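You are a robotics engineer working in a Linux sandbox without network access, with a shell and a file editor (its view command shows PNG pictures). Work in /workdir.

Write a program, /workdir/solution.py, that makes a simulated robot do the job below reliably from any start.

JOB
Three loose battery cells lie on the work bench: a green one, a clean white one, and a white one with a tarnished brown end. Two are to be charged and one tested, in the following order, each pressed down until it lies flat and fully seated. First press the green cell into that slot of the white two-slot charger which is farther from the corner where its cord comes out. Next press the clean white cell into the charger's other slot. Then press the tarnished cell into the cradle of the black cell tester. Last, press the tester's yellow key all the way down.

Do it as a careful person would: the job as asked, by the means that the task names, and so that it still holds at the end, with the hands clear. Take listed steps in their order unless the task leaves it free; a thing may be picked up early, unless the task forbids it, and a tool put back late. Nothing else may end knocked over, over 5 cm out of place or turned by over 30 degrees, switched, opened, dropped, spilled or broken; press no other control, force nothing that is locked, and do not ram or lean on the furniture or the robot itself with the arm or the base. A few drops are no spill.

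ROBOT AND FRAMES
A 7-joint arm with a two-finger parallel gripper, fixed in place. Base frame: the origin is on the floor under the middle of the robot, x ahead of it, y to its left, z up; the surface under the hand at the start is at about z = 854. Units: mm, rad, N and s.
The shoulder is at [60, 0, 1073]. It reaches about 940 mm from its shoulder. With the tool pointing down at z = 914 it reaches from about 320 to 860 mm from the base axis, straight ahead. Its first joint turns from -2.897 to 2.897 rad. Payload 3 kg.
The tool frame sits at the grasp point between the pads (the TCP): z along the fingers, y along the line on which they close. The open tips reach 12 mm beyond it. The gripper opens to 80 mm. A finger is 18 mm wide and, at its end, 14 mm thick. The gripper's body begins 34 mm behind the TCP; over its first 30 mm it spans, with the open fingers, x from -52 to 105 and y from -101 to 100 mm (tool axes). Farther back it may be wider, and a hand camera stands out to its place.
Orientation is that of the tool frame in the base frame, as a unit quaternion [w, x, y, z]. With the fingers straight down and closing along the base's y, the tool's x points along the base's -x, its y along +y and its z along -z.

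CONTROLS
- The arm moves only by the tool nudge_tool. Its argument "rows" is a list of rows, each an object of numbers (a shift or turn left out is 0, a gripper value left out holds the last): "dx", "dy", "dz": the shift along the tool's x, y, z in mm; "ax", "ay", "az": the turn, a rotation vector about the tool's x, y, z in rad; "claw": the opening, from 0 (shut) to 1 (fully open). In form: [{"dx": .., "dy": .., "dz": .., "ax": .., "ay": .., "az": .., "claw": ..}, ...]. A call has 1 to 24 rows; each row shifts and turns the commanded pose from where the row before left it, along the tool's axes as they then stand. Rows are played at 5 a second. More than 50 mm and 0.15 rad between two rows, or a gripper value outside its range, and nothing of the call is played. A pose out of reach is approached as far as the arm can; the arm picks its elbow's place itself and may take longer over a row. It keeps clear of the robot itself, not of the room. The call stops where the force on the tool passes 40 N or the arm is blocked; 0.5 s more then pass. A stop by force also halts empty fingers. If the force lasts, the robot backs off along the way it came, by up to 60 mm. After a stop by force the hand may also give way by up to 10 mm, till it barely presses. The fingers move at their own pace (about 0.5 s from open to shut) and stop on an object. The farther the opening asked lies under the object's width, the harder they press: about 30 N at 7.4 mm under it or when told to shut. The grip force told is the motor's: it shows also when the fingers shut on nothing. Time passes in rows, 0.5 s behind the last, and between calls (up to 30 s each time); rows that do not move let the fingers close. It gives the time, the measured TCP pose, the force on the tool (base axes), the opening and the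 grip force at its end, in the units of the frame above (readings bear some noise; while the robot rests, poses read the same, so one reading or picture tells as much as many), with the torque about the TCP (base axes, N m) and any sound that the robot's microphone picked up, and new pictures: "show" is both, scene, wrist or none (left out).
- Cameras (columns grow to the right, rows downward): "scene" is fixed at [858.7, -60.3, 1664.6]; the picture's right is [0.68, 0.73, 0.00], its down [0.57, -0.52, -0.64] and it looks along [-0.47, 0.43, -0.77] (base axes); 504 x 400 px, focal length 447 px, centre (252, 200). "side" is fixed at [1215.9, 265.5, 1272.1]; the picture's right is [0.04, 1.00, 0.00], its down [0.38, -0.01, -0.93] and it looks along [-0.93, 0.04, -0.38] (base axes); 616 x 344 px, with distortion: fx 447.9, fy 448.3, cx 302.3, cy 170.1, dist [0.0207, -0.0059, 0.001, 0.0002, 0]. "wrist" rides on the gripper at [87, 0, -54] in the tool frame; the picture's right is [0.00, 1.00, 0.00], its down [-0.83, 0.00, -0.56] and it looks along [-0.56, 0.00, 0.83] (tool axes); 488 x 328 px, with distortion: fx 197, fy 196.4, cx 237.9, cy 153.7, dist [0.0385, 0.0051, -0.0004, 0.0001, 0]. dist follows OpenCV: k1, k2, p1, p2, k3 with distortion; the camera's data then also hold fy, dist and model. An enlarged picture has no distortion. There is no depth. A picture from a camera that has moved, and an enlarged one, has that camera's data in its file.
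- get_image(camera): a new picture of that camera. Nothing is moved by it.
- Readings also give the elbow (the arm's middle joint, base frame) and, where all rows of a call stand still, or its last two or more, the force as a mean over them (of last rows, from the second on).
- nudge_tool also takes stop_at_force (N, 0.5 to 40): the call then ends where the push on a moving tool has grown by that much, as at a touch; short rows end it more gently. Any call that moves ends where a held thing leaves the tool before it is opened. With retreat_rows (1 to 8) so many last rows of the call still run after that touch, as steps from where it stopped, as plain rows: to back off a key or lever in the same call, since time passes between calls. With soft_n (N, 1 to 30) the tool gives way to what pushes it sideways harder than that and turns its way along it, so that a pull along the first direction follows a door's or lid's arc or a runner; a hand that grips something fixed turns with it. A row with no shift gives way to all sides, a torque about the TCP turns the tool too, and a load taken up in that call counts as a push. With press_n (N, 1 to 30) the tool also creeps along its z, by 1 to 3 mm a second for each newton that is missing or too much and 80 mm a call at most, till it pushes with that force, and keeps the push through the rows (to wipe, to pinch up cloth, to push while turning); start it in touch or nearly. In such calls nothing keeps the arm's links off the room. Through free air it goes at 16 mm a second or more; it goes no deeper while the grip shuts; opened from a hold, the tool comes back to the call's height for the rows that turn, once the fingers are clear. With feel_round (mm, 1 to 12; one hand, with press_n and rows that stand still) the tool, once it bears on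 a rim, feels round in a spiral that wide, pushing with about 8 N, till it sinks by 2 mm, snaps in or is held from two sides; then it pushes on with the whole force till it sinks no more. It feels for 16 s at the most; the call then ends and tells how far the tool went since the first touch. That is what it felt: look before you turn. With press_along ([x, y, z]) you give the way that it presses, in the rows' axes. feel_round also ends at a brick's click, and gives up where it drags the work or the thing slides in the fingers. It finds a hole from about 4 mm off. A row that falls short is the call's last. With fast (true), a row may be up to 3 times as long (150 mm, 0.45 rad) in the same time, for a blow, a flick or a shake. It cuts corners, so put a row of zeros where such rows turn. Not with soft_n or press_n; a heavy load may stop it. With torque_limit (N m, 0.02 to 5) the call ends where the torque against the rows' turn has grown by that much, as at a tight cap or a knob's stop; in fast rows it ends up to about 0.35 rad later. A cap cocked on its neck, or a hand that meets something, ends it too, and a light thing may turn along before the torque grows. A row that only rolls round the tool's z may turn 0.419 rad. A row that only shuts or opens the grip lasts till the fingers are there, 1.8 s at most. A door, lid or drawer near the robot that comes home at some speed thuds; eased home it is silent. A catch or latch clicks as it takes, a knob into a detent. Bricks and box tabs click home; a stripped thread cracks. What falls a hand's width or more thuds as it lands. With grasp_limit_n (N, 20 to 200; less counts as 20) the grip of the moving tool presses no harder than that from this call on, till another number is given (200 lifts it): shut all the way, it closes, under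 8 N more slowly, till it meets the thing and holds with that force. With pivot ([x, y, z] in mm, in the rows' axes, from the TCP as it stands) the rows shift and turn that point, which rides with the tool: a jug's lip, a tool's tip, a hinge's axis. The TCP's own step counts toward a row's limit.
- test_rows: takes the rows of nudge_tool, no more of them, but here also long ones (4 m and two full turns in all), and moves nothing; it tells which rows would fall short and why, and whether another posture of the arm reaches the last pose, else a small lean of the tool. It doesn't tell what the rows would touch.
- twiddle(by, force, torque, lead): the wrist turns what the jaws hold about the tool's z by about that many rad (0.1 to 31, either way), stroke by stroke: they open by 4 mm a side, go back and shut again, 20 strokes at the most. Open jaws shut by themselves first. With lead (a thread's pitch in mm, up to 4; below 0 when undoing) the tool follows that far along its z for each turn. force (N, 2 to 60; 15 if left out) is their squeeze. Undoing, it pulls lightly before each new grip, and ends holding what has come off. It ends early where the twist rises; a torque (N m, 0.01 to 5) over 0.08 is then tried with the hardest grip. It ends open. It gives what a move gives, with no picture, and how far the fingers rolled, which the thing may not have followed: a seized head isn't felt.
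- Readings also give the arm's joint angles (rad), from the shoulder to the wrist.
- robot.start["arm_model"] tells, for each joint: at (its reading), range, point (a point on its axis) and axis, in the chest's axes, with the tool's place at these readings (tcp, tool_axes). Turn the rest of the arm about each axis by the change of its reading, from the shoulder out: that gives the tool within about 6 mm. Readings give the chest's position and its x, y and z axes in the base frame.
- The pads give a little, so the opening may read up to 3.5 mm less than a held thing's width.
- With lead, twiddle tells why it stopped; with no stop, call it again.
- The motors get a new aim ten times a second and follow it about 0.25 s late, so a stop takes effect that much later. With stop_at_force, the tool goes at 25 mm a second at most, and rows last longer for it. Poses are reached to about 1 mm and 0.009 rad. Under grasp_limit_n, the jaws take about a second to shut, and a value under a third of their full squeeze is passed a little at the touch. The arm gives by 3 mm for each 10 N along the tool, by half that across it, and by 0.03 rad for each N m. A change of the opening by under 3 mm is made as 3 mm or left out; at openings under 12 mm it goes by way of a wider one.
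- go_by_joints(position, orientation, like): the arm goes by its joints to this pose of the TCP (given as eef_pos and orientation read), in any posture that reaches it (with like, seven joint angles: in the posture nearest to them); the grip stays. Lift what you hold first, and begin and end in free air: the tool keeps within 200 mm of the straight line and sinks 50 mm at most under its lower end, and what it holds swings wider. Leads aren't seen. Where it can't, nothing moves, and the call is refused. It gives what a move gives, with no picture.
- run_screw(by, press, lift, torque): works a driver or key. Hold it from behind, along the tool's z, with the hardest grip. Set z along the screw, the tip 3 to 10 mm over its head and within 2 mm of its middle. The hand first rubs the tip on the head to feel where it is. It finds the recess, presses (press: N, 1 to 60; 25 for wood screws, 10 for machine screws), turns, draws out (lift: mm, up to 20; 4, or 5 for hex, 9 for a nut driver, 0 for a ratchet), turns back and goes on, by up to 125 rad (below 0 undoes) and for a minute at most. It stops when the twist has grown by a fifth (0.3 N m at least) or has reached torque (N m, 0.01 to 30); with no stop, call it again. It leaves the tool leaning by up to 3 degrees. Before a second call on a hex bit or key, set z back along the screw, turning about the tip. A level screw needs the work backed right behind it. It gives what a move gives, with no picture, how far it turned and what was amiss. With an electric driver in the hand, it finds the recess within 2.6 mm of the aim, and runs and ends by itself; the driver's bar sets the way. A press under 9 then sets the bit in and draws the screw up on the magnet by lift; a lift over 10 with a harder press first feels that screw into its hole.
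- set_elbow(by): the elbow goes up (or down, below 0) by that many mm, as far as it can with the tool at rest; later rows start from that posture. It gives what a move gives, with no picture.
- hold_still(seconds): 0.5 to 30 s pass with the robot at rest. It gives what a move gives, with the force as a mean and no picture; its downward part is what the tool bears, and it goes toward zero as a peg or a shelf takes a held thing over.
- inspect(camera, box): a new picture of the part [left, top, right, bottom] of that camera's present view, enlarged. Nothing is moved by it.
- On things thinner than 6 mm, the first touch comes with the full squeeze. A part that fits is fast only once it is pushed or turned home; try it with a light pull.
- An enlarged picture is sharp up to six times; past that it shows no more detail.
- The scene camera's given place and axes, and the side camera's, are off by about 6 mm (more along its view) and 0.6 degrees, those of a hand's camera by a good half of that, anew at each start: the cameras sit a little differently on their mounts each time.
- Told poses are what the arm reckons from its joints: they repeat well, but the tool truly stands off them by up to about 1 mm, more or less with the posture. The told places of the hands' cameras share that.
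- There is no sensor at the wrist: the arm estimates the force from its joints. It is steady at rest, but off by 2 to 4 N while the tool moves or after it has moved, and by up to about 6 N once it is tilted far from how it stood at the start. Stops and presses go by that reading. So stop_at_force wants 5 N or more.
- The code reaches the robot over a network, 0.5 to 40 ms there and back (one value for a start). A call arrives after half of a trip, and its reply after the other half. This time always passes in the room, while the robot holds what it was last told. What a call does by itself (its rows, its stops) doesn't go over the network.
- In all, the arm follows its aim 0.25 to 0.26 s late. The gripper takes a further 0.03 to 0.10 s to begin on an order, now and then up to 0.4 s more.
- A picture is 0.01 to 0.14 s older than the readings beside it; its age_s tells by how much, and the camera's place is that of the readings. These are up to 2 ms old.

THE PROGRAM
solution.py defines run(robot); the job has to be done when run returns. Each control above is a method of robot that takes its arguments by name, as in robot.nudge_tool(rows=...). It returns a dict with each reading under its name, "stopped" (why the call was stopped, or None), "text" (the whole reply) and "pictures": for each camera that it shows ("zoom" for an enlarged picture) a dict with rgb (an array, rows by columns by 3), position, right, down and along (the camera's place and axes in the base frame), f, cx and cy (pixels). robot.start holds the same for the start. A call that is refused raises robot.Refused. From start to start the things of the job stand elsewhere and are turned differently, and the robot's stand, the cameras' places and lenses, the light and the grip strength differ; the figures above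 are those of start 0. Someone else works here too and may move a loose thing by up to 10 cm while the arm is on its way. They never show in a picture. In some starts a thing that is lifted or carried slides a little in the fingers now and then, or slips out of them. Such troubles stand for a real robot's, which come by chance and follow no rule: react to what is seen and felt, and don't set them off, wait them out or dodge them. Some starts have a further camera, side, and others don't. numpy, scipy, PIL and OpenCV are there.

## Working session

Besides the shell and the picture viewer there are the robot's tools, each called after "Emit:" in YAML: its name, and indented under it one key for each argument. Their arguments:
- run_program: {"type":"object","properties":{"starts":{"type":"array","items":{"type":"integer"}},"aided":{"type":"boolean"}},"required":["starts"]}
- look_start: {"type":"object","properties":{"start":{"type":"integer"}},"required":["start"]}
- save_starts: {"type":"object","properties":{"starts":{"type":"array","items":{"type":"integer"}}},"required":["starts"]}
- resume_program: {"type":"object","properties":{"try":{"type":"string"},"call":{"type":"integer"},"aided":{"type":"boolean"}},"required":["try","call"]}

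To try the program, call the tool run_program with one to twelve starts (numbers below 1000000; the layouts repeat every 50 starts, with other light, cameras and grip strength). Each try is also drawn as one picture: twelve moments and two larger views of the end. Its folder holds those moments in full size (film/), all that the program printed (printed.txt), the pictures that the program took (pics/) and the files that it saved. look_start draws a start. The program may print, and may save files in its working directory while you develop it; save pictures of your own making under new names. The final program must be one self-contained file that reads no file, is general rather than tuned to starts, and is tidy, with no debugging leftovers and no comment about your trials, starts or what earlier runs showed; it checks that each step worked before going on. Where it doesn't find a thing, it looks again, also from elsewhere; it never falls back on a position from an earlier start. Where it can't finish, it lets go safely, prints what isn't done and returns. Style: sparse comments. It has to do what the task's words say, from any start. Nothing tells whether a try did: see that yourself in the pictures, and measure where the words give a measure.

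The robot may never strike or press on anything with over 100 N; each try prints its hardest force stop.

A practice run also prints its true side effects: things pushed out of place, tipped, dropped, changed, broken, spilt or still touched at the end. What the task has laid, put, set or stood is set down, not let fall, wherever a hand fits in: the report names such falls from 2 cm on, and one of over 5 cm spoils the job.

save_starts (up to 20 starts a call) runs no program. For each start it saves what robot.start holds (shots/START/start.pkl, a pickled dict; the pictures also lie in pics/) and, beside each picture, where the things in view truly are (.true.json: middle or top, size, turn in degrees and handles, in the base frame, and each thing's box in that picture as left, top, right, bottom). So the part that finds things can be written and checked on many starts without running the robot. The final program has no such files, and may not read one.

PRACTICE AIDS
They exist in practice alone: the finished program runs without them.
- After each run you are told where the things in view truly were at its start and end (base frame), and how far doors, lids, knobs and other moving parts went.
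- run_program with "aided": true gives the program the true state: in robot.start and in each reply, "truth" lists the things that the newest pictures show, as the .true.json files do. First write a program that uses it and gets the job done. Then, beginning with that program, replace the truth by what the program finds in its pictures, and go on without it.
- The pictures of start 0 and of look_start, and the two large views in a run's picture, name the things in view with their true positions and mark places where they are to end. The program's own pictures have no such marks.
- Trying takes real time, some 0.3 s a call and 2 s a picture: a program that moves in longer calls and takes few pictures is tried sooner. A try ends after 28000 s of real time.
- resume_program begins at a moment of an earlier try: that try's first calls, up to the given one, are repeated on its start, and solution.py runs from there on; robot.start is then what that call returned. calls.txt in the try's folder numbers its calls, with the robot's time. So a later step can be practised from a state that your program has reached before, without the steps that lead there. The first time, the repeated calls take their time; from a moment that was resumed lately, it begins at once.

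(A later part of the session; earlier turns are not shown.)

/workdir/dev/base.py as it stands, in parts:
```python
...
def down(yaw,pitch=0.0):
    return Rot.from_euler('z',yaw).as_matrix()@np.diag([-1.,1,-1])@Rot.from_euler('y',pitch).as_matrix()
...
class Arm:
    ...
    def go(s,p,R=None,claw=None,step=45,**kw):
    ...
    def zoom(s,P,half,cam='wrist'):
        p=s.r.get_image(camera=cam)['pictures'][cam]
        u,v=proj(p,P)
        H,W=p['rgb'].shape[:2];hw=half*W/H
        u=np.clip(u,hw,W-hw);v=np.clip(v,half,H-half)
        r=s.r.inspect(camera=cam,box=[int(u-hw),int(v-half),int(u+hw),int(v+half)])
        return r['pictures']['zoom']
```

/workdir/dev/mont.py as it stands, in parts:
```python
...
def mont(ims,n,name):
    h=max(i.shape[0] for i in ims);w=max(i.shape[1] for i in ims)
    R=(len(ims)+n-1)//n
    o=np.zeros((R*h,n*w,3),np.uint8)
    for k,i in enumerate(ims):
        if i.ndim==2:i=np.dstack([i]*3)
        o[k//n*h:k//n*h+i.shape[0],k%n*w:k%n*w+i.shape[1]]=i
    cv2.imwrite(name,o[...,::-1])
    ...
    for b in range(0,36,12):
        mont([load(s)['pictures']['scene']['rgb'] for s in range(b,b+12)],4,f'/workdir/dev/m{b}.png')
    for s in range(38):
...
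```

Emit:
run_program:
  starts: [0]
  aided: true

```text
start 0: the program ran to its end; ended at 38 s after 48 calls; force stops 0; side effects: cell is still touched; picture: runs/004_start0/film.png
truly, at the start (base frame, mm): rechargeable cell middle [182.0, 452.0, 861.0], turned 5.0 degrees; front charger bay top [548.0, 463.0, 880.0], turned -48.0 degrees; rechargeable cell middle [560.0, 261.0, 861.0], turned -134.0 degrees; back charger bay top [586.0, 496.0, 880.0], turned -48.0 degrees; tarnished cell middle [655.0, 173.0, 861.0], turned -169.0 degrees; tester cradle top [671.0, 290.0, 876.0], turned -48.0 degrees; cell tester test key middle [738.0, 306.0, 883.0], slid to -0.0 (shut 0.0, open 5.0); left work bench drawer middle [395.0, 359.0, 743.0], slid to 0.0 (shut 0.0, open 320.0)
truly, at the end (base frame, mm): rechargeable cell middle [182.0, 452.0, 932.0], turned 5.0 degrees; front charger bay top [548.0, 463.0, 880.0], turned -48.0 degrees; rechargeable cell middle [560.0, 261.0, 861.0], turned -134.0 degrees; back charger bay top [586.0, 496.0, 880.0], turned -48.0 degrees; tarnished cell middle [655.0, 173.0, 861.0], turned -169.0 degrees; tester cradle top [671.0, 290.0, 876.0], turned -48.0 degrees; cell tester test key middle [738.0, 306.0, 883.0], slid to -0.0 (shut 0.0, open 5.0); left work bench drawer middle [395.0, 359.0, 743.0], slid to 0.0 (shut 0.0, open 320.0); cell charger middle [581.0, 479.0, 876.0], turned -48.0 degrees; cell charger cord middle [549.0, 684.0, 869.0]
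truly, parts that move: cell tester test key slides from 0 (shut) to 5 (open) mm: -0 at the start, -0 to -0 on the way, -0 at the end; left work bench drawer slides from 0 (shut) to 320 (open) mm: 0 at the start, 0 to 0 on the way, 0 at the end; stick lighter trigger slides from 0 (shut) to 5 (open) mm: -0 at the start, -0 to -0 on the way, -0 at the end; wind-up lamp crank turns from 0 (shut) to 360 (open) degrees: -0 at the start, -0 to -0 on the way, -0 at the end; lantern door turns from 0 (shut) to 120 (open) degrees: 0 at the start, 0 to 0 on the way, 0 at the end; lantern door turns from 0 (shut) to 120 (open) degrees: 0 at the start, 0 to 0 on the way, 0 at the end; lantern door turns from 0 (shut) to 120 (open) degrees: 0 at the start, 0 to 0 on the way, 0 at the end
que': [0.21, -0.01, -0.04], 'grip_width': 13.0, 'finger_force': 30.7, 'joint angles': [1.19, 0.136, 0.113, 2.51, -0.04, 0.497, 1.255], 'elbow': [97.1, 119.0, 1375.0], "joints allow a turn about the tool's z of": [0.873, -5.585], 'chest position': [0.0, 0.1, 1072.9], 'chest axes': [[1.0, 0.0, 0.0], [0.0, 1.0, 0.0], [0.0, 0.0, 1.0]], 'truth': [{'name': 'rechargeable cell', 'centre': [182.0, 452.0, 861.0], 'size': [50.0, 14.0, 14.0], 'yaw': 5.0, 'tilt': 0, 'foot_top_z': [854.0, 868.0]}, {'name': 'front charger bay', 'top': [548.0, 463.0, 880.0], 'size': [56.0, 18.0], 'yaw': -48.0}, {'name': 'rechargeable cell', 'centre': [560.0, 261.0, 861.0], 'size': [50.0, 14.0, 14.0], 'yaw': -134.0, 'tilt': 0, 'foot_top_z': [854.0, 868.0]}, {'name': 'back charger bay', 'top': [586.0, 496.0, 880.0], 'size': [56.0, 18.0], 'yaw': -48.0}, {'name': 'tarnished cell', 'centre': [655.0, 173.0, 861.0], 'size': [50.0, 14.0, 14.0], 'yaw': -169.0, 'tilt': 0, 'foot_top_z': [854.0, 868.0]}, {'name': 'tester cradle', 'top': [671.0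, 290.0, 876.0], 'size': [56.0, 18.0], 'yaw': -48.0}, {'name': 'cell tester test key', 'centre': [738.0, 306.0, 883.0], 'handles': [[738.0, 306.0, 889.0]], 'moves': 'slides', 'axis': [0.0, 0.0, -1.0], 'now': -0.0, 'shut_open': [0.0, 5.0]}, {'name': 'left work bench drawer', 'centre': [395.0, 359.0, 743.0], 'handles': [[245.0, 223.0, 759.0]], 'moves': 'slides', 'axis': [-0.74, -0.67, 0.0], 'now': 0.0, 'shut_open': [0.0, 320.0]}, {'name': 'cell charger', 'centre': [581.0, 479.0, 876.0], 'size': [100.0, 120.0, 44.0], 'yaw': -48.0, 'tilt': 0, 'foot_top_z': [854.0, 898.0]}, {'name': 'cell charger cord', 'centre': [549.0, 684.0, 869.0], 'corners': [[605.0, 541.0, 866.0], [605.0, 541.0, 866.0], [551.0, 792.0, 895.0], [543.0, 785.0, 861.0]], 'top_z': 944.0}], 'pictures': {}}
go [182. 452. 921.] -> 34.7 [181.5, 451.7, 922.1] [0.002, -0.043, 0.999, -0.001] F [-0.7, 0.6, -0.5] [0.03, -0.13, -0.11] w 13.0 30.2 None None
go [182. 452. 869.] -> 35.7 [181.8, 452.5, 870.3] [0.003, -0.043, 0.999, 0.0] F [-0.6, -0.9, 1.4] [0.4, -0.14, 0.01] w 13.0 29.9 None None
go [182. 452. 869.] -> 36.6 [181.7, 452.2, 870.1] [0.002, -0.043, 0.999, 0.0] F [-0.5, -1.2, 0.9] [0.32, -0.18, 0.01] w 40.0 0.1 None None
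go [182. 452. 941.] -> 37.5 [181.4, 451.8, 942.3] [0.001, -0.044, 0.999, -0.001] F [-0.6, 0.1, -0.4] [0.23, -0.03, -0.14] w 12.7 30.5 None None
go [182. 452. 941.] -> 38.2 [181.5, 452.1, 942.0] [0.0, -0.043, 0.999, -0.001] F [0.1, -0.1, -0.6] [0.29, -0.02, -0.11] w 12.7 29.9 None None
```

```bash
cd /workdir; cat > dev/zm.py <<'E'
import sys,glob,cv2
sys.path.insert(0,'/workdir/dev')
from mont import *
d=sys.argv[1] if len(sys.argv)>1 and sys.argv[1]!='-' else sorted(glob.glob('/workdir/runs/*'))[-1]
F=sorted(glob.glob(d+'/pics/*zoom*.png'))
if len(sys.argv)>2:F=eval('F['+sys.argv[2]+']')
I=[cv2.putText(cv2.resize(cv2.imread(f),(488,328))[...,::-1].copy(),f.split('/')[-1][:3],(5,20),0,.6,(0,255,255),2) for f in F]
mont(I,min(4,len(I)),'/workdir/dev/a.png')
E
python3 dev/zm.py
```

```text
(no output)
```

View /workdir/dev/a.png

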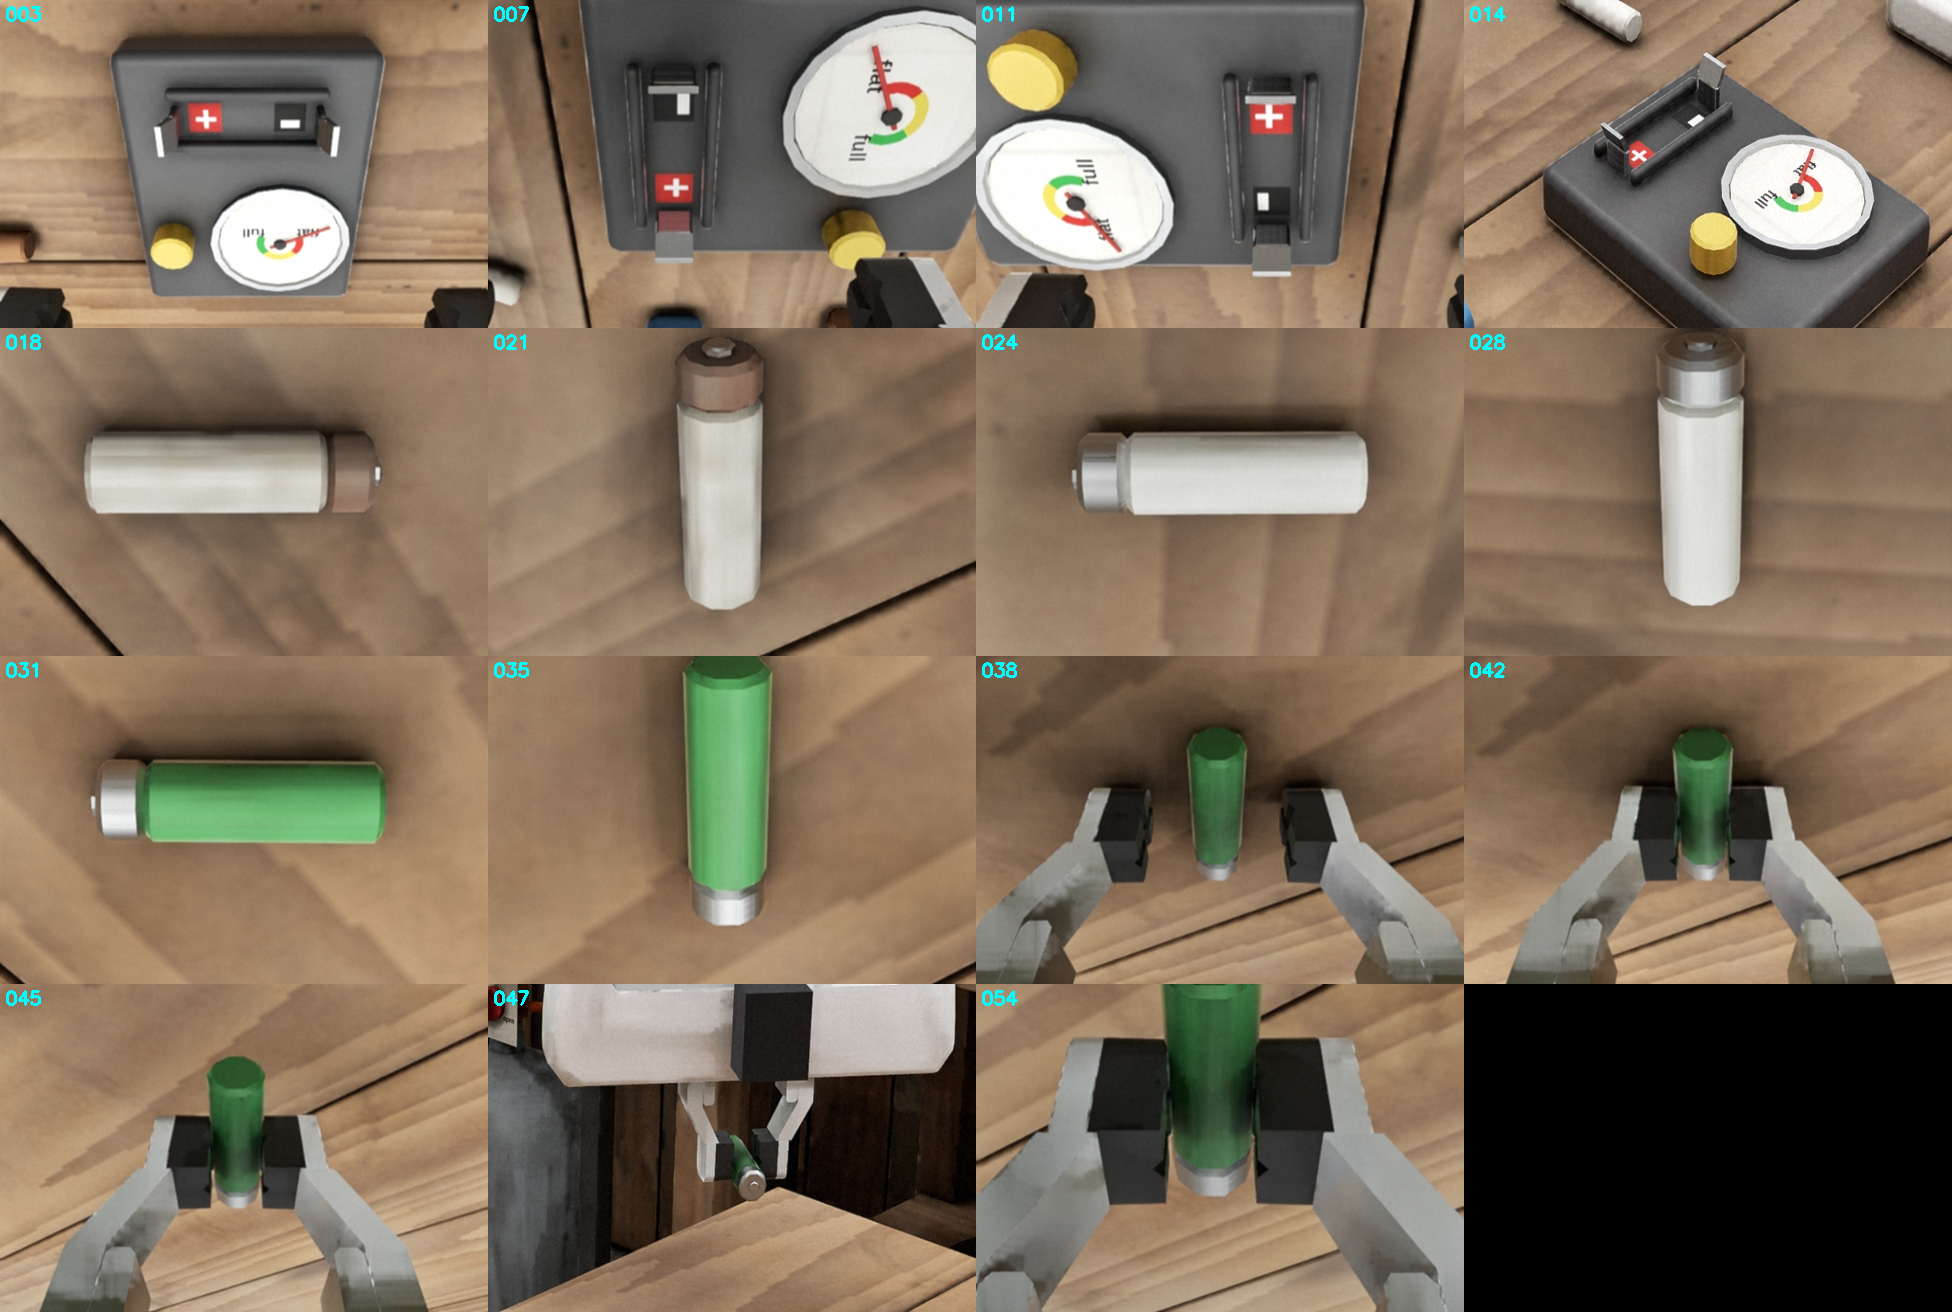

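```bash
cd /workdir; cat dev/base.py > solution.py; cat >> solution.py <<'E'
def run(robot):
    a=Arm(robot)
    T=robot.start['truth']
    g=lambda n,T=T:[t for t in T if t['name']==n]
    def tr(n):
        T=robot.get_image(camera='side')['truth'];print('   TRUTH',[(t.get('centre'),t.get('yaw'),t.get('tilt'),t.get('now')) for t in T if t['name']==n])
    def fit(y,P):
        az=np.arctan2(P[1],P[0]);return az+(y-az+1.95)%(2*np.pi)-1.95
    P=np.array([400,350,854.]);a.go(P+[0,0,80],down(0),claw=0);a.go(P+[0,0,16])
    for h in range(14,5,-1):a.go(P+[0,0,h])
    a.go(P+[0,0,100],claw=.45)
    for c,b,hh in zip(g('rechargeable cell')+g('tarnished cell'),g('front charger bay')+g('back charger bay')+g('tester cradle'),(5,3,6)):
        P=np.array(c['centre']);az=np.arctan2(P[1],P[0]);y0=np.radians(c['yaw'])
        y=az+(y0-az+np.pi/2)%np.pi-np.pi/2
        a.go(P+[0,0,80],down(y),claw=.45);a.go(P+[0,0,hh]);a.go(a.p,claw=0);a.go(P+[0,0,100])
        B=np.array(b['top']);yb=fit(np.radians(b['yaw'])+y-y0,B)
        a.go(B+[0,0,80],down((y+yb)/2));a.go(B+[0,0,45],down(yb));a.zoom(B,70)
        for h in range(26,0,-2):
            a.go(B+[0,0,hh+h])
            if h==16:a.zoom(B,28,'side')
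            if a.last['wrist_force'][2]>22:break
        print(a.last['text'])
        tr(c['name']);a.zoom(B,28,'side');a.zoom(B,70)
        a.go(a.p+[0,0,3]);a.go(a.p,claw=.3);tr(c['name']);a.go(B+[0,0,50]);a.go(a.p,claw=0);a.zoom(B,50)
        for h in range(28,10,-2):
            a.go(B+[0,0,h])
            if a.last['wrist_force'][2]>25:break
        a.go(B+[0,0,80]);tr(c['name']);a.zoom(B,28,'side')
    K=np.array(g('cell tester test key')[0]['handles'][0]);a.go(K+[0,0,50],down(.6))
    for h in range(14,-6,-1):
        a.go(K+[0,0,h])
        if h%2==0:tr('cell tester test key')
        if a.last['wrist_force'][2]>25:break
    a.zoom(K,40,'side')
    a.go(K+[0,0,80]);a.zoom(K,70)
E
```

```text
(no output)
```

Emit:
run_program:
  starts: [0]
  aided: true

```text
start 0: the program ran to its end; ended at 122 s after 192 calls; force stops 2, the hardest at 40 N; side effects: none; picture: runs/005_start0/film.png
truly, at the start (base frame, mm): rechargeable cell middle [182.0, 452.0, 861.0], turned 5.0 degrees; front charger bay top [548.0, 463.0, 880.0], turned -48.0 degrees; rechargeable cell middle [560.0, 261.0, 861.0], turned -134.0 degrees; back charger bay top [586.0, 496.0, 880.0], turned -48.0 degrees; tarnished cell middle [655.0, 173.0, 861.0], turned -169.0 degrees; tester cradle top [671.0, 290.0, 876.0], turned -48.0 degrees; cell tester test key middle [738.0, 306.0, 883.0], slid to -0.0 (shut 0.0, open 5.0); left work bench drawer middle [395.0, 359.0, 743.0], slid to 0.0 (shut 0.0, open 320.0)
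truly, at the end (base frame, mm): rechargeable cell middle [547.0, 464.0, 887.0], turned -48.0 degrees; front charger bay top [546.0, 464.0, 880.0], turned -49.0 degrees; rechargeable cell middle [585.0, 498.0, 887.0], turned -48.0 degrees; back charger bay top [584.0, 497.0, 880.0], turned -49.0 degrees; tarnished cell middle [670.0, 292.0, 883.0], turned -48.0 degrees; tester cradle top [670.0, 291.0, 876.0], turned -49.0 degrees; cell tester test key middle [736.0, 306.0, 883.0], slid to -0.0 (shut 0.0, open 5.0); cell tester middle [700.0, 318.0, 874.0], turned -49.0 degrees; stick lighter middle [819.0, 127.0, 865.0], turned -48.0 degrees; stick lighter trigger middle [802.0, 146.0, 883.0], slid to -0.0 (shut 0.0, open 5.0); candle snuffer middle [880.0, 178.0, 870.0], turned -48.0 degrees; cell tray middle [829.0, 474.0, 862.0], turned -48.0 degrees; cell charger middle [579.0, 479.0, 876.0], turned -49.0 degrees; wind-up lamp crank middle [1007.0, 203.0, 909.0], turned to -0.0 degrees (shut 0.0, open 360.0); lantern door middle [924.0, 555.0, 945.0], turned to 0.0 degrees (shut 0.0, open 120.0); wind-up lamp middle [1088.0, 277.0, 996.0], turned -48.0 degrees
truly, parts that move: cell tester test key slides from 0 (shut) to 5 (open) mm: -0 at the start, -0 to 5 on the way, -0 at the end; left work bench drawer slides from 0 (shut) to 320 (open) mm: 0 at the start, 0 to 0 on the way, 0 at the end; lantern door turns from 0 (shut) to 120 (open) degrees: 0 at the start, 0 to 0 on the way, 0 at the end; lantern door turns from 0 (shut) to 120 (open) degrees: 0 at the start, 0 to 0 on the way, 0 at the end; stick lighter trigger slides from 0 (shut) to 5 (open) mm: -0 at the start, -0 to -0 on the way, -0 at the end; lantern door turns from 0 (shut) to 120 (open)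 degrees: 0 at the start, 0 to 0 on the way, 0 at the end; wind-up lamp crank turns from 0 (shut) to 360 (open) degrees: -0 at the start, -0 to -0 on the way, -0 at the end
38. 306. 897.] -> 111.5 [737.4, 305.7, 897.2] [-0.001, -0.296, 0.955, -0.002] F [1.4, -0.8, 3.1] [0.22, 0.08, -0.16] w 0.0 23.0 None None
   TRUTH [([736.0, 306.0, 879.0], None, None, 4.2)]
go [738. 306. 896.] -> 112.2 [737.4, 305.7, 897.3] [-0.001, -0.296, 0.955, -0.002] F [1.3, -1.0, 3.1] [0.23, 0.08, -0.18] w 0.0 23.1 None None
go [738. 306. 895.] -> 112.9 [737.4, 305.6, 896.6] [-0.001, -0.296, 0.955, -0.002] F [0.7, -0.9, 4.4] [0.19, 0.02, -0.08] w 0.0 23.4 None None
   TRUTH [([736.0, 306.0, 878.0], None, None, 5.0)]
go [738. 306. 894.] -> 113.6 [737.4, 305.6, 896.5] [-0.001, -0.296, 0.955, -0.002] F [0.0, -1.2, 5.8] [0.19, 0.03, -0.08] w 0.0 23.4 None None
go [738. 306. 893.] -> 114.3 [737.4, 305.6, 896.5] [0.0, -0.296, 0.955, -0.002] F [-0.7, -1.6, 7.5] [0.18, 0.04, -0.08] w 0.0 23.3 None None
   TRUTH [([736.0, 306.0, 878.0], None, None, 5.0)]
go [738. 306. 892.] -> 115.1 [737.4, 305.6, 896.5] [0.0, -0.296, 0.955, -0.002] F [-1.3, -1.9, 9.0] [0.18, 0.05, -0.07] w 0.0 22.8 None None
go [738. 306. 891.] -> 115.8 [737.4, 305.6, 896.5] [0.0, -0.296, 0.955, -0.002] F [-2.0, -2.2, 10.7] [0.19, 0.06, -0.08] w 0.0 22.7 None None
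   TRUTH [([736.0, 306.0, 878.0], None, None, 5.0)]
go [738. 306. 890.] -> 116.5 [737.4, 305.6, 896.4] [0.0, -0.296, 0.955, -0.002] F [-2.7, -2.5, 12.3] [0.18, 0.06, -0.08] w 0.0 23.0 None None
go [738. 306. 889.] -> 117.2 [737.5, 305.7, 896.4] [0.0, -0.296, 0.955, -0.003] F [-3.2, -2.7, 13.9] [0.17, 0.09, -0.07] w 0.0 23.9 None None
   TRUTH [([736.0, 306.0, 878.0], None, None, 5.0)]
go [738. 306. 888.] -> 117.9 [737.6, 305.7, 896.4] [0.001, -0.296, 0.955, -0.003] F [-3.7, -2.9, 15.5] [0.16, 0.08, -0.06] w 0.0 23.0 None None
go [738. 306. 887.] -> 118.7 [737.8, 305.8, 896.4] [0.001, -0.296, 0.955, -0.003] F [-3.8, -2.8, 17.1] [0.13, 0.1, -0.07] w 0.0 22.8 None None
   TRUTH [([737.0, 306.0, 878.0], None, None, 5.0)]
go [738. 306. 886.] -> 119.4 [738.1, 306.0, 896.4] [0.001, -0.296, 0.955, -0.003] F [-4.0, -3.0, 18.8] [0.13, 0.11, -0.07] w 0.0 23.1 None None
go [738. 306. 885.] -> 120.1 [738.5, 306.2, 896.4] [0.002, -0.296, 0.955, -0.002] F [-3.0, -1.2, 19.6] [0.05, 0.08, -0.07] w 0.0 22.9 None None
   TRUTH [([737.0, 307.0, 878.0], None, None, 5.0)]
go [738. 306. 884.] -> 120.8 [738.5, 306.2, 896.4] [0.003, -0.296, 0.955, -0.002] F [-3.7, -1.6, 21.2] [0.05, 0.1, -0.04] w 0.0 23.1 None None
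go [738. 306. 969.] -> 121.9 [737.6, 305.9, 969.3] [-0.001, -0.296, 0.955, -0.002] F [0.3, 0.2, -1.0] [0.22, 0.04, -0.17] w 0.0 22.7 None None
```

```bash
cd /workdir; python3 dev/zm.py; sed -E 's/\[[-0-9.]+, [-0-9.]+, [-0-9.]+, [-0-9.]+\] //; s/None None//; s/\] \[[^]]*\] w/] w/' $(ls -d runs/* | tail -1)/printed.txt | grep -v -E "^(chest|elbow|joint|time|eef|orient|wrist|ft_|grip|finger)"
```

```text
go [400. 350. 934.] -> 1.7 [400.3, 349.4, 934.1] F [-0.6, 0.1, -0.2] w 0.0 23.2 
go [400. 350. 870.] -> 2.6 [400.2, 349.3, 869.9] F [-0.5, -0.5, 0.4] w 0.0 23.5 
go [400. 350. 868.] -> 3.4 [400.1, 349.2, 867.9] F [-0.5, -0.1, 0.9] w 0.0 23.6 
go [400. 350. 867.] -> 4.1 [400.1, 349.2, 867.1] F [0.0, -1.0, 1.7] w 0.0 23.6 
go [400. 350. 866.] -> 4.8 [400.1, 349.2, 866.6] F [0.5, -0.7, 2.9] w 0.0 23.8 
go [400. 350. 865.] -> 5.5 [400.1, 349.2, 866.6] F [0.4, -0.9, 4.1] w 0.0 23.4 
go [400. 350. 864.] -> 6.2 [400.1, 349.2, 866.6] F [-0.1, -1.5, 6.5] w 0.0 23.6 
go [400. 350. 863.] -> 6.9 [400.1, 349.2, 866.6] F [-0.8, -2.2, 8.8] w 0.0 23.2 
go [400. 350. 862.] -> 7.6 [400.1, 349.2, 866.6] F [-1.3, -2.9, 11.1] w 0.0 23.0 
go [400. 350. 861.] -> 8.3 [400.1, 349.2, 866.6] F [-2.0, -3.5, 13.5] w 0.0 23.2 
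go [400. 350. 860.] -> 9.0 [400.1, 349.2, 866.6] F [-4.2, -2.6, 15.8] w 0.0 23.7 
go [400. 350. 954.] -> 10.1 [399.6, 349.4, 953.9] F [1.9, 0.1, -0.4] w 36.0 0.0 
go [182. 452. 941.] -> 12.6 [183.0, 451.7, 940.9] F [1.0, -0.1, 0.3] w 36.0 0.1 
go [182. 452. 866.] -> 13.8 [183.2, 451.9, 866.5] F [-0.8, -1.5, 0.8] w 36.0 0.2 stopped in row 2: the force on the tool passed its limit at 40 N (the readings are from after the stop); the commanded pose is now the measured one None
stops so far: 1, the hardest at 40 N
stopped in row 2: the force on the tool passed its limit at 40 N (the readings are from after the stop); the commanded pose is now the measured one
go [183.2 451.9 866.5] -> 15.5 [182.3, 452.4, 866.7] F [-0.3, -1.3, 0.3] w 13.0 30.0 
go [182. 452. 961.] -> 16.6 [181.2, 452.3, 961.3] F [0.7, 0.1, -0.6] w 13.0 29.9 
go [548. 463. 960.] -> 19.1 [547.5, 463.3, 959.1] F [0.2, -1.1, -1.4] w 13.0 29.8 
go [548. 463. 925.] -> 20.4 [547.3, 463.9, 924.9] F [0.7, -0.2, 1.2] w 13.0 30.2 
go [548. 463. 911.] -> 21.1 [546.9, 463.3, 910.1] F [-0.6, 1.1, -0.6] w 13.0 29.7 
go [548. 463. 909.] -> 21.8 [546.6, 463.4, 908.7] F [-0.8, 0.5, 0.4] w 13.0 30.6 
go [548. 463. 907.] -> 22.5 [546.9, 463.1, 907.0] F [0.5, 0.1, 2.9] w 13.0 29.9 
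go [548. 463. 905.] -> 23.2 [547.3, 463.0, 905.4] F [1.6, -0.3, 2.1] w 13.0 29.8 
go [548. 463. 903.] -> 24.0 [547.0, 463.2, 903.6] F [0.9, -1.9, 3.2] w 13.0 30.0 
go [548. 463. 901.] -> 24.7 [547.0, 463.2, 903.6] F [0.0, -2.8, 6.9] w 13.0 29.7 
go [548. 463. 899.] -> 25.4 [547.1, 463.3, 903.2] F [-1.1, -3.9, 9.8] w 13.0 30.2 
go [548. 463. 897.] -> 26.1 [547.4, 463.6, 901.2] F [-1.3, -1.9, 8.8] w 13.0 29.5 
go [548. 463. 895.] -> 26.8 [547.6, 463.7, 899.8] F [-0.4, -1.4, 9.5] w 13.0 29.9 
go [548. 463. 893.] -> 27.6 [547.7, 463.8, 898.4] F [-0.2, -1.7, 10.8] w 13.0 29.8 
go [548. 463. 891.] -> 28.3 [547.7, 463.8, 898.4] F [-1.7, -2.9, 14.8] w 13.0 30.0 
go [548. 463. 889.] -> 29.0 [547.7, 463.8, 898.4] F [-2.8, -4.0, 18.2] w 13.0 29.7 
go [548. 463. 887.] -> 29.7 [547.7, 463.8, 898.4] F [-3.8, -4.9, 21.8] w 13.0 30.0 
stops so far: 1, the hardest at 40 N
   TRUTH [([547.0, 465.0, 893.0], -48.0, 0, None), ([560.0, 261.0, 861.0], -134.0, 0, None)]
go [548. 463. 890.] -> 30.5 [547.7, 463.8, 898.4] F [-2.1, -3.4, 16.5] w 13.0 29.5 
go [548. 463. 890.] -> 31.8 [547.7, 464.9, 898.6] F [0.1, 0.2, 1.4] w 23.9 0.1 
   TRUTH [([547.0, 465.0, 893.0], -48.0, 0, None), ([560.0, 261.0, 861.0], -134.0, 0, None)]
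go [548. 463. 930.] -> 32.5 [546.9, 463.4, 929.1] F [0.0, -1.1, -0.4] w 23.9 0.1 
go [548. 463. 930.] -> 33.4 [547.0, 463.6, 929.8] F [0.7, -1.0, -0.4] w 0.0 22.7 
go [548. 463. 908.] -> 34.2 [546.9, 463.4, 909.8] F [0.9, 0.4, 5.7] w 0.0 23.4 
go [548. 463. 906.] -> 34.9 [547.0, 463.6, 909.6] F [-1.4, -2.0, 9.7] w 0.0 23.4 
go [548. 463. 904.] -> 35.6 [547.5, 464.2, 908.2] F [0.5, -0.7, 9.9] w 0.0 23.0 
go [548. 463. 902.] -> 36.3 [547.6, 464.3, 907.0] F [0.2, -0.7, 10.1] w 0.0 22.5 
go [548. 463. 900.] -> 37.0 [547.7, 464.3, 906.6] F [-0.7, -1.2, 12.5] w 0.0 23.2 
go [548. 463. 898.] -> 37.7 [547.7, 464.3, 906.5] F [-2.2, -2.5, 16.5] w 0.0 23.1 
go [548. 463. 896.] -> 38.4 [547.8, 464.4, 906.5] F [-3.1, -3.6, 20.3] w 0.0 23.8 
go [548. 463. 894.] -> 39.1 [547.9, 464.6, 906.3] F [-1.5, -1.8, 23.2] w 0.0 23.2 
go [548. 463. 892.] -> 39.9 [547.9, 464.7, 906.3] F [-2.7, -2.9, 26.8] w 0.0 23.8 
go [548. 463. 960.] -> 40.8 [546.5, 463.2, 959.1] F [0.2, -0.5, -1.5] w 0.0 23.9 
   TRUTH [([547.0, 465.0, 887.0], -48.0, 6, None), ([560.0, 261.0, 861.0], -134.0, 0, None)]
go [560. 261. 941.] -> 43.9 [559.3, 262.3, 940.8] F [0.6, 0.6, 0.7] w 36.0 0.2 
go [560. 261. 864.] -> 44.8 [558.7, 261.7, 866.8] F [-0.3, -1.6, 5.9] w 36.0 0.0 
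go [560. 261. 864.] -> 45.8 [558.8, 261.5, 866.8] F [-2.2, -0.1, 8.0] w 13.0 30.6 
go [560. 261. 961.] -> 46.9 [558.6, 261.6, 960.7] F [0.2, -0.8, -0.7] w 13.0 30.1 
go [586. 496. 960.] -> 48.6 [584.7, 497.2, 959.2] F [-0.4, -0.2, 0.5] w 13.0 29.7 
go [586. 496. 925.] -> 50.3 [585.1, 496.0, 923.9] F [1.1, -0.9, 0.0] w 13.0 30.4 
go [586. 496. 909.] -> 51.0 [585.5, 496.7, 908.4] F [0.2, 0.6, 1.6] w 13.0 29.9 
go [586. 496. 907.] -> 51.7 [585.2, 496.8, 905.7] F [0.7, -0.1, 1.4] w 13.0 30.3 
go [586. 496. 905.] -> 52.4 [585.2, 496.6, 904.6] F [0.8, 0.3, 1.8] w 13.0 30.2 
go [586. 496. 903.] -> 53.1 [585.1, 496.4, 903.6] F [-0.3, -0.4, 3.9] w 13.0 30.2 
go [586. 496. 901.] -> 53.9 [585.1, 496.4, 903.6] F [-1.1, -1.2, 6.8] w 13.0 29.2 
go [586. 496. 899.] -> 54.6 [585.2, 496.6, 903.3] F [-1.7, -1.7, 9.4] w 13.0 29.6 
go [586. 496. 897.] -> 55.3 [585.7, 496.8, 900.7] F [1.3, 0.4, 8.8] w 13.0 30.1 
go [586. 496. 895.] -> 56.0 [585.8, 497.0, 899.6] F [1.2, -0.1, 9.4] w 13.0 30.0 
go [586. 496. 893.] -> 56.7 [585.9, 497.1, 898.6] F [-0.3, -0.6, 11.9] w 13.0 30.4 
go [586. 496. 891.] -> 57.5 [585.9, 497.1, 898.6] F [-1.3, -1.4, 14.3] w 13.0 30.1 
go [586. 496. 889.] -> 58.2 [585.9, 497.1, 898.6] F [-2.3, -2.4, 17.6] w 13.0 30.4 
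go [586. 496. 887.] -> 58.9 [585.9, 497.1, 898.6] F [-3.3, -3.4, 20.8] w 13.0 29.8 
go [586. 496. 885.] -> 59.6 [585.9, 497.1, 898.6] F [-4.3, -4.5, 24.3] w 13.0 29.3 
stops so far: 1, the hardest at 40 N
   TRUTH [([547.0, 465.0, 887.0], -48.0, 6, None), ([585.0, 498.0, 893.0], -48.0, 0, None)]
go [586. 496. 888.] -> 60.4 [585.9, 497.1, 898.6] F [-3.5, -3.5, 20.9] w 13.0 29.6 
go [586. 496. 888.] -> 61.7 [586.4, 497.6, 898.7] F [0.7, -1.7, 3.5] w 23.9 0.0 
   TRUTH [([547.0, 464.0, 887.0], -48.0, 6, None), ([585.0, 497.0, 893.0], -48.0, 0, None)]
go [586. 496. 930.] -> 62.4 [584.5, 496.1, 928.6] F [0.1, -0.8, 0.2] w 23.9 0.2 
go [586. 496. 930.] -> 63.4 [584.7, 496.2, 928.8] F [0.0, -0.7, 0.9] w 0.0 23.3 
go [586. 496. 908.] -> 64.1 [585.3, 496.6, 909.0] F [-0.6, 1.1, 5.9] w 0.0 23.5 
go [586. 496. 906.] -> 64.8 [585.4, 496.8, 908.8] F [-1.6, 0.1, 8.8] w 0.0 23.6 
go [586. 496. 904.] -> 65.5 [586.0, 497.0, 907.3] F [-1.0, -0.2, 9.0] w 0.0 23.6 
go [586. 496. 902.] -> 66.2 [585.9, 497.1, 906.7] F [0.1, 0.6, 10.5] w 0.0 23.2 
go [586. 496. 900.] -> 66.9 [585.9, 497.1, 906.7] F [-0.5, -0.2, 13.0] w 0.0 23.7 
go [586. 496. 898.] -> 67.6 [585.9, 497.1, 906.6] F [-1.5, -1.1, 16.3] w 0.0 23.6 
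go [586. 496. 896.] -> 68.3 [585.9, 497.1, 906.6] F [-2.6, -2.1, 19.4] w 0.0 23.1 
go [586. 496. 894.] -> 69.1 [585.9, 497.1, 906.6] F [-3.7, -3.1, 22.7] w 0.0 23.7 
go [586. 496. 892.] -> 69.8 [586.0, 497.2, 906.5] F [-4.8, -4.3, 26.0] w 0.0 23.4 
go [586. 496. 960.] -> 70.7 [585.2, 496.8, 958.3] F [0.3, 0.2, -0.3] w 0.0 22.8 
   TRUTH [([547.0, 464.0, 887.0], -48.0, 6, None), ([585.0, 498.0, 887.0], -48.0, 4, None)]
go [655. 173. 941.] -> 74.5 [654.0, 173.4, 940.6] F [0.3, 1.7, 0.2] w 36.0 0.1 
go [655. 173. 867.] -> 75.8 [653.7, 173.8, 866.6] F [0.1, 0.5, 1.8] w 36.0 0.1 stopped in row 2: the force on the tool passed its limit at 40 N (the readings are from after the stop); the commanded pose is now the measured one None
stops so far: 2, the hardest at 40 N
stopped in row 2: the force on the tool passed its limit at 40 N (the readings are from after the stop); the commanded pose is now the measured one
go [653.7 173.8 866.6] -> 76.7 [653.7, 173.8, 866.6] F [-0.3, 0.2, 0.6] w 13.0 29.9 
go [655. 173. 961.] -> 77.9 [654.9, 172.9, 961.7] F [-0.2, -1.0, -1.8] w 13.0 30.4 
go [671. 290. 956.] -> 80.2 [670.9, 290.2, 955.9] F [0.2, -1.0, -1.5] w 13.0 29.7 
go [671. 290. 921.] -> 82.3 [670.5, 290.0, 921.5] F [-0.2, 0.6, 1.4] w 13.0 29.7 
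go [671. 290. 908.] -> 83.1 [670.5, 289.9, 908.7] F [-1.3, -0.7, 0.2] w 13.0 30.2 
go [671. 290. 906.] -> 83.8 [670.4, 290.0, 906.1] F [-0.1, -0.6, 0.9] w 13.0 30.0 
go [671. 290. 904.] -> 84.5 [670.5, 290.2, 904.2] F [-0.2, 0.0, 2.0] w 13.0 29.7 
go [671. 290. 902.] -> 85.2 [670.5, 290.0, 902.2] F [-0.3, -0.1, 0.8] w 13.0 30.3 
go [671. 290. 900.] -> 85.9 [670.6, 289.8, 900.0] F [0.7, 0.3, 2.2] w 13.0 30.3 
go [671. 290. 898.] -> 86.6 [671.0, 289.6, 899.3] F [0.5, -0.2, 4.4] w 13.0 30.1 
go [671. 290. 896.] -> 87.4 [671.1, 289.5, 899.3] F [-1.1, -0.9, 8.2] w 13.0 30.0 
go [671. 290. 894.] -> 88.1 [671.2, 289.7, 898.5] F [-1.2, -1.8, 9.8] w 13.0 30.2 
go [671. 290. 892.] -> 88.8 [671.5, 289.7, 896.4] F [0.2, -0.6, 8.6] w 13.0 30.1 
go [671. 290. 890.] -> 89.5 [671.6, 289.8, 894.8] F [0.4, 0.6, 8.9] w 13.0 30.1 
go [671. 290. 888.] -> 90.2 [671.6, 289.8, 894.8] F [-0.5, 0.1, 11.9] w 13.0 30.0 
go [671. 290. 886.] -> 90.9 [671.6, 289.8, 894.8] F [-1.8, -0.7, 15.4] w 13.0 29.6 
go [671. 290. 884.] -> 91.7 [671.6, 289.8, 894.8] F [-2.8, -1.3, 18.8] w 13.0 29.9 
stops so far: 2, the hardest at 40 N
   TRUTH [([670.0, 291.0, 889.0], -48.0, 1, None)]
go [671. 290. 887.] -> 92.5 [671.6, 289.8, 894.8] F [-1.5, -0.5, 15.5] w 13.0 30.5 
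go [671. 290. 887.] -> 94.0 [671.2, 289.9, 894.9] F [-0.4, 0.0, 1.1] w 23.9 0.1 
   TRUTH [([670.0, 291.0, 889.0], -48.0, 1, None)]
go [671. 290. 926.] -> 94.7 [670.8, 289.5, 925.0] F [0.5, -1.8, -1.5] w 23.9 0.0 
go [671. 290. 926.] -> 95.6 [670.9, 289.5, 926.4] F [0.4, 0.2, 0.6] w 0.0 23.6 
go [671. 290. 904.] -> 96.4 [671.3, 289.6, 905.7] F [-0.1, 0.0, 3.6] w 0.0 23.2 
go [671. 290. 902.] -> 97.1 [671.5, 289.7, 905.5] F [-1.9, -1.1, 7.9] w 0.0 22.5 
go [671. 290. 900.] -> 97.8 [671.4, 289.8, 905.1] F [-0.9, 0.0, 8.7] w 0.0 22.7 
go [671. 290. 898.] -> 98.5 [671.4, 290.1, 902.9] F [0.6, -0.6, 9.2] w 0.0 23.3 
go [671. 290. 896.] -> 99.2 [671.6, 289.9, 902.4] F [-1.3, -0.3, 11.0] w 0.0 23.7 
go [671. 290. 894.] -> 99.9 [671.6, 289.9, 902.4] F [-2.5, -1.0, 14.8] w 0.0 23.0 
go [671. 290. 892.] -> 100.7 [671.6, 289.9, 902.4] F [-4.1, -1.6, 18.4] w 0.0 23.1 
go [671. 290. 890.] -> 101.4 [671.6, 289.9, 902.4] F [-5.4, -2.2, 21.8] w 0.0 23.0 
go [671. 290. 888.] -> 102.1 [671.7, 290.0, 902.4] F [-6.5, -2.9, 25.5] w 0.0 23.2 
go [671. 290. 956.] -> 103.1 [671.0, 290.0, 956.1] F [-0.2, 0.3, -0.2] w 0.0 23.4 
   TRUTH [([670.0, 292.0, 883.0], -48.0, 1, None)]
go [738. 306. 939.] -> 106.3 [737.5, 305.9, 939.2] F [0.4, 0.3, -0.3] w 0.0 22.9 
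go [738. 306. 903.] -> 107.1 [737.4, 305.6, 902.5] F [0.1, -0.6, -0.6] w 0.0 22.9 
   TRUTH [([736.0, 306.0, 883.0], None, None, -0.0)]
go [738. 306. 902.] -> 107.9 [737.4, 305.7, 902.0] F [0.2, 0.3, -0.6] w 0.0 23.6 
go [738. 306. 901.] -> 108.6 [737.3, 305.6, 901.3] F [0.2, -0.1, 0.6] w 0.0 23.1 
   TRUTH [([736.0, 306.0, 883.0], None, None, 0.4)]
go [738. 306. 900.] -> 109.3 [737.6, 305.8, 900.7] F [0.9, 0.0, 1.0] w 0.0 23.1 
go [738. 306. 899.] -> 110.0 [737.5, 305.9, 899.6] F [0.4, -1.0, 1.9] w 0.0 23.4 
   TRUTH [([736.0, 306.0, 881.0], None, None, 1.9)]
go [738. 306. 898.] -> 110.7 [737.5, 305.7, 898.8] F [0.5, -0.8, 2.2] w 0.0 23.7 
go [738. 306. 897.] -> 111.5 [737.4, 305.7, 897.2] F [1.4, -0.8, 3.1] w 0.0 23.0 
   TRUTH [([736.0, 306.0, 879.0], None, None, 4.2)]
go [738. 306. 896.] -> 112.2 [737.4, 305.7, 897.3] F [1.3, -1.0, 3.1] w 0.0 23.1 
go [738. 306. 895.] -> 112.9 [737.4, 305.6, 896.6] F [0.7, -0.9, 4.4] w 0.0 23.4 
   TRUTH [([736.0, 306.0, 878.0], None, None, 5.0)]
go [738. 306. 894.] -> 113.6 [737.4, 305.6, 896.5] F [0.0, -1.2, 5.8] w 0.0 23.4 
go [738. 306. 893.] -> 114.3 [737.4, 305.6, 896.5] F [-0.7, -1.6, 7.5] w 0.0 23.3 
   TRUTH [([736.0, 306.0, 878.0], None, None, 5.0)]
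go [738. 306. 892.] -> 115.1 [737.4, 305.6, 896.5] F [-1.3, -1.9, 9.0] w 0.0 22.8 
go [738. 306. 891.] -> 115.8 [737.4, 305.6, 896.5] F [-2.0, -2.2, 10.7] w 0.0 22.7 
   TRUTH [([736.0, 306.0, 878.0], None, None, 5.0)]
go [738. 306. 890.] -> 116.5 [737.4, 305.6, 896.4] F [-2.7, -2.5, 12.3] w 0.0 23.0 
go [738. 306. 889.] -> 117.2 [737.5, 305.7, 896.4] F [-3.2, -2.7, 13.9] w 0.0 23.9 
   TRUTH [([736.0, 306.0, 878.0], None, None, 5.0)]
go [738. 306. 888.] -> 117.9 [737.6, 305.7, 896.4] F [-3.7, -2.9, 15.5] w 0.0 23.0 
go [738. 306. 887.] -> 118.7 [737.8, 305.8, 896.4] F [-3.8, -2.8, 17.1] w 0.0 22.8 
   TRUTH [([737.0, 306.0, 878.0], None, None, 5.0)]
go [738. 306. 886.] -> 119.4 [738.1, 306.0, 896.4] F [-4.0, -3.0, 18.8] w 0.0 23.1 
go [738. 306. 885.] -> 120.1 [738.5, 306.2, 896.4] F [-3.0, -1.2, 19.6] w 0.0 22.9 
   TRUTH [([737.0, 307.0, 878.0], None, None, 5.0)]
go [738. 306. 884.] -> 120.8 [738.5, 306.2, 896.4] F [-3.7, -1.6, 21.2] w 0.0 23.1 
go [738. 306. 969.] -> 121.9 [737.6, 305.9, 969.3] F [0.3, 0.2, -1.0] w 0.0 22.7 
```

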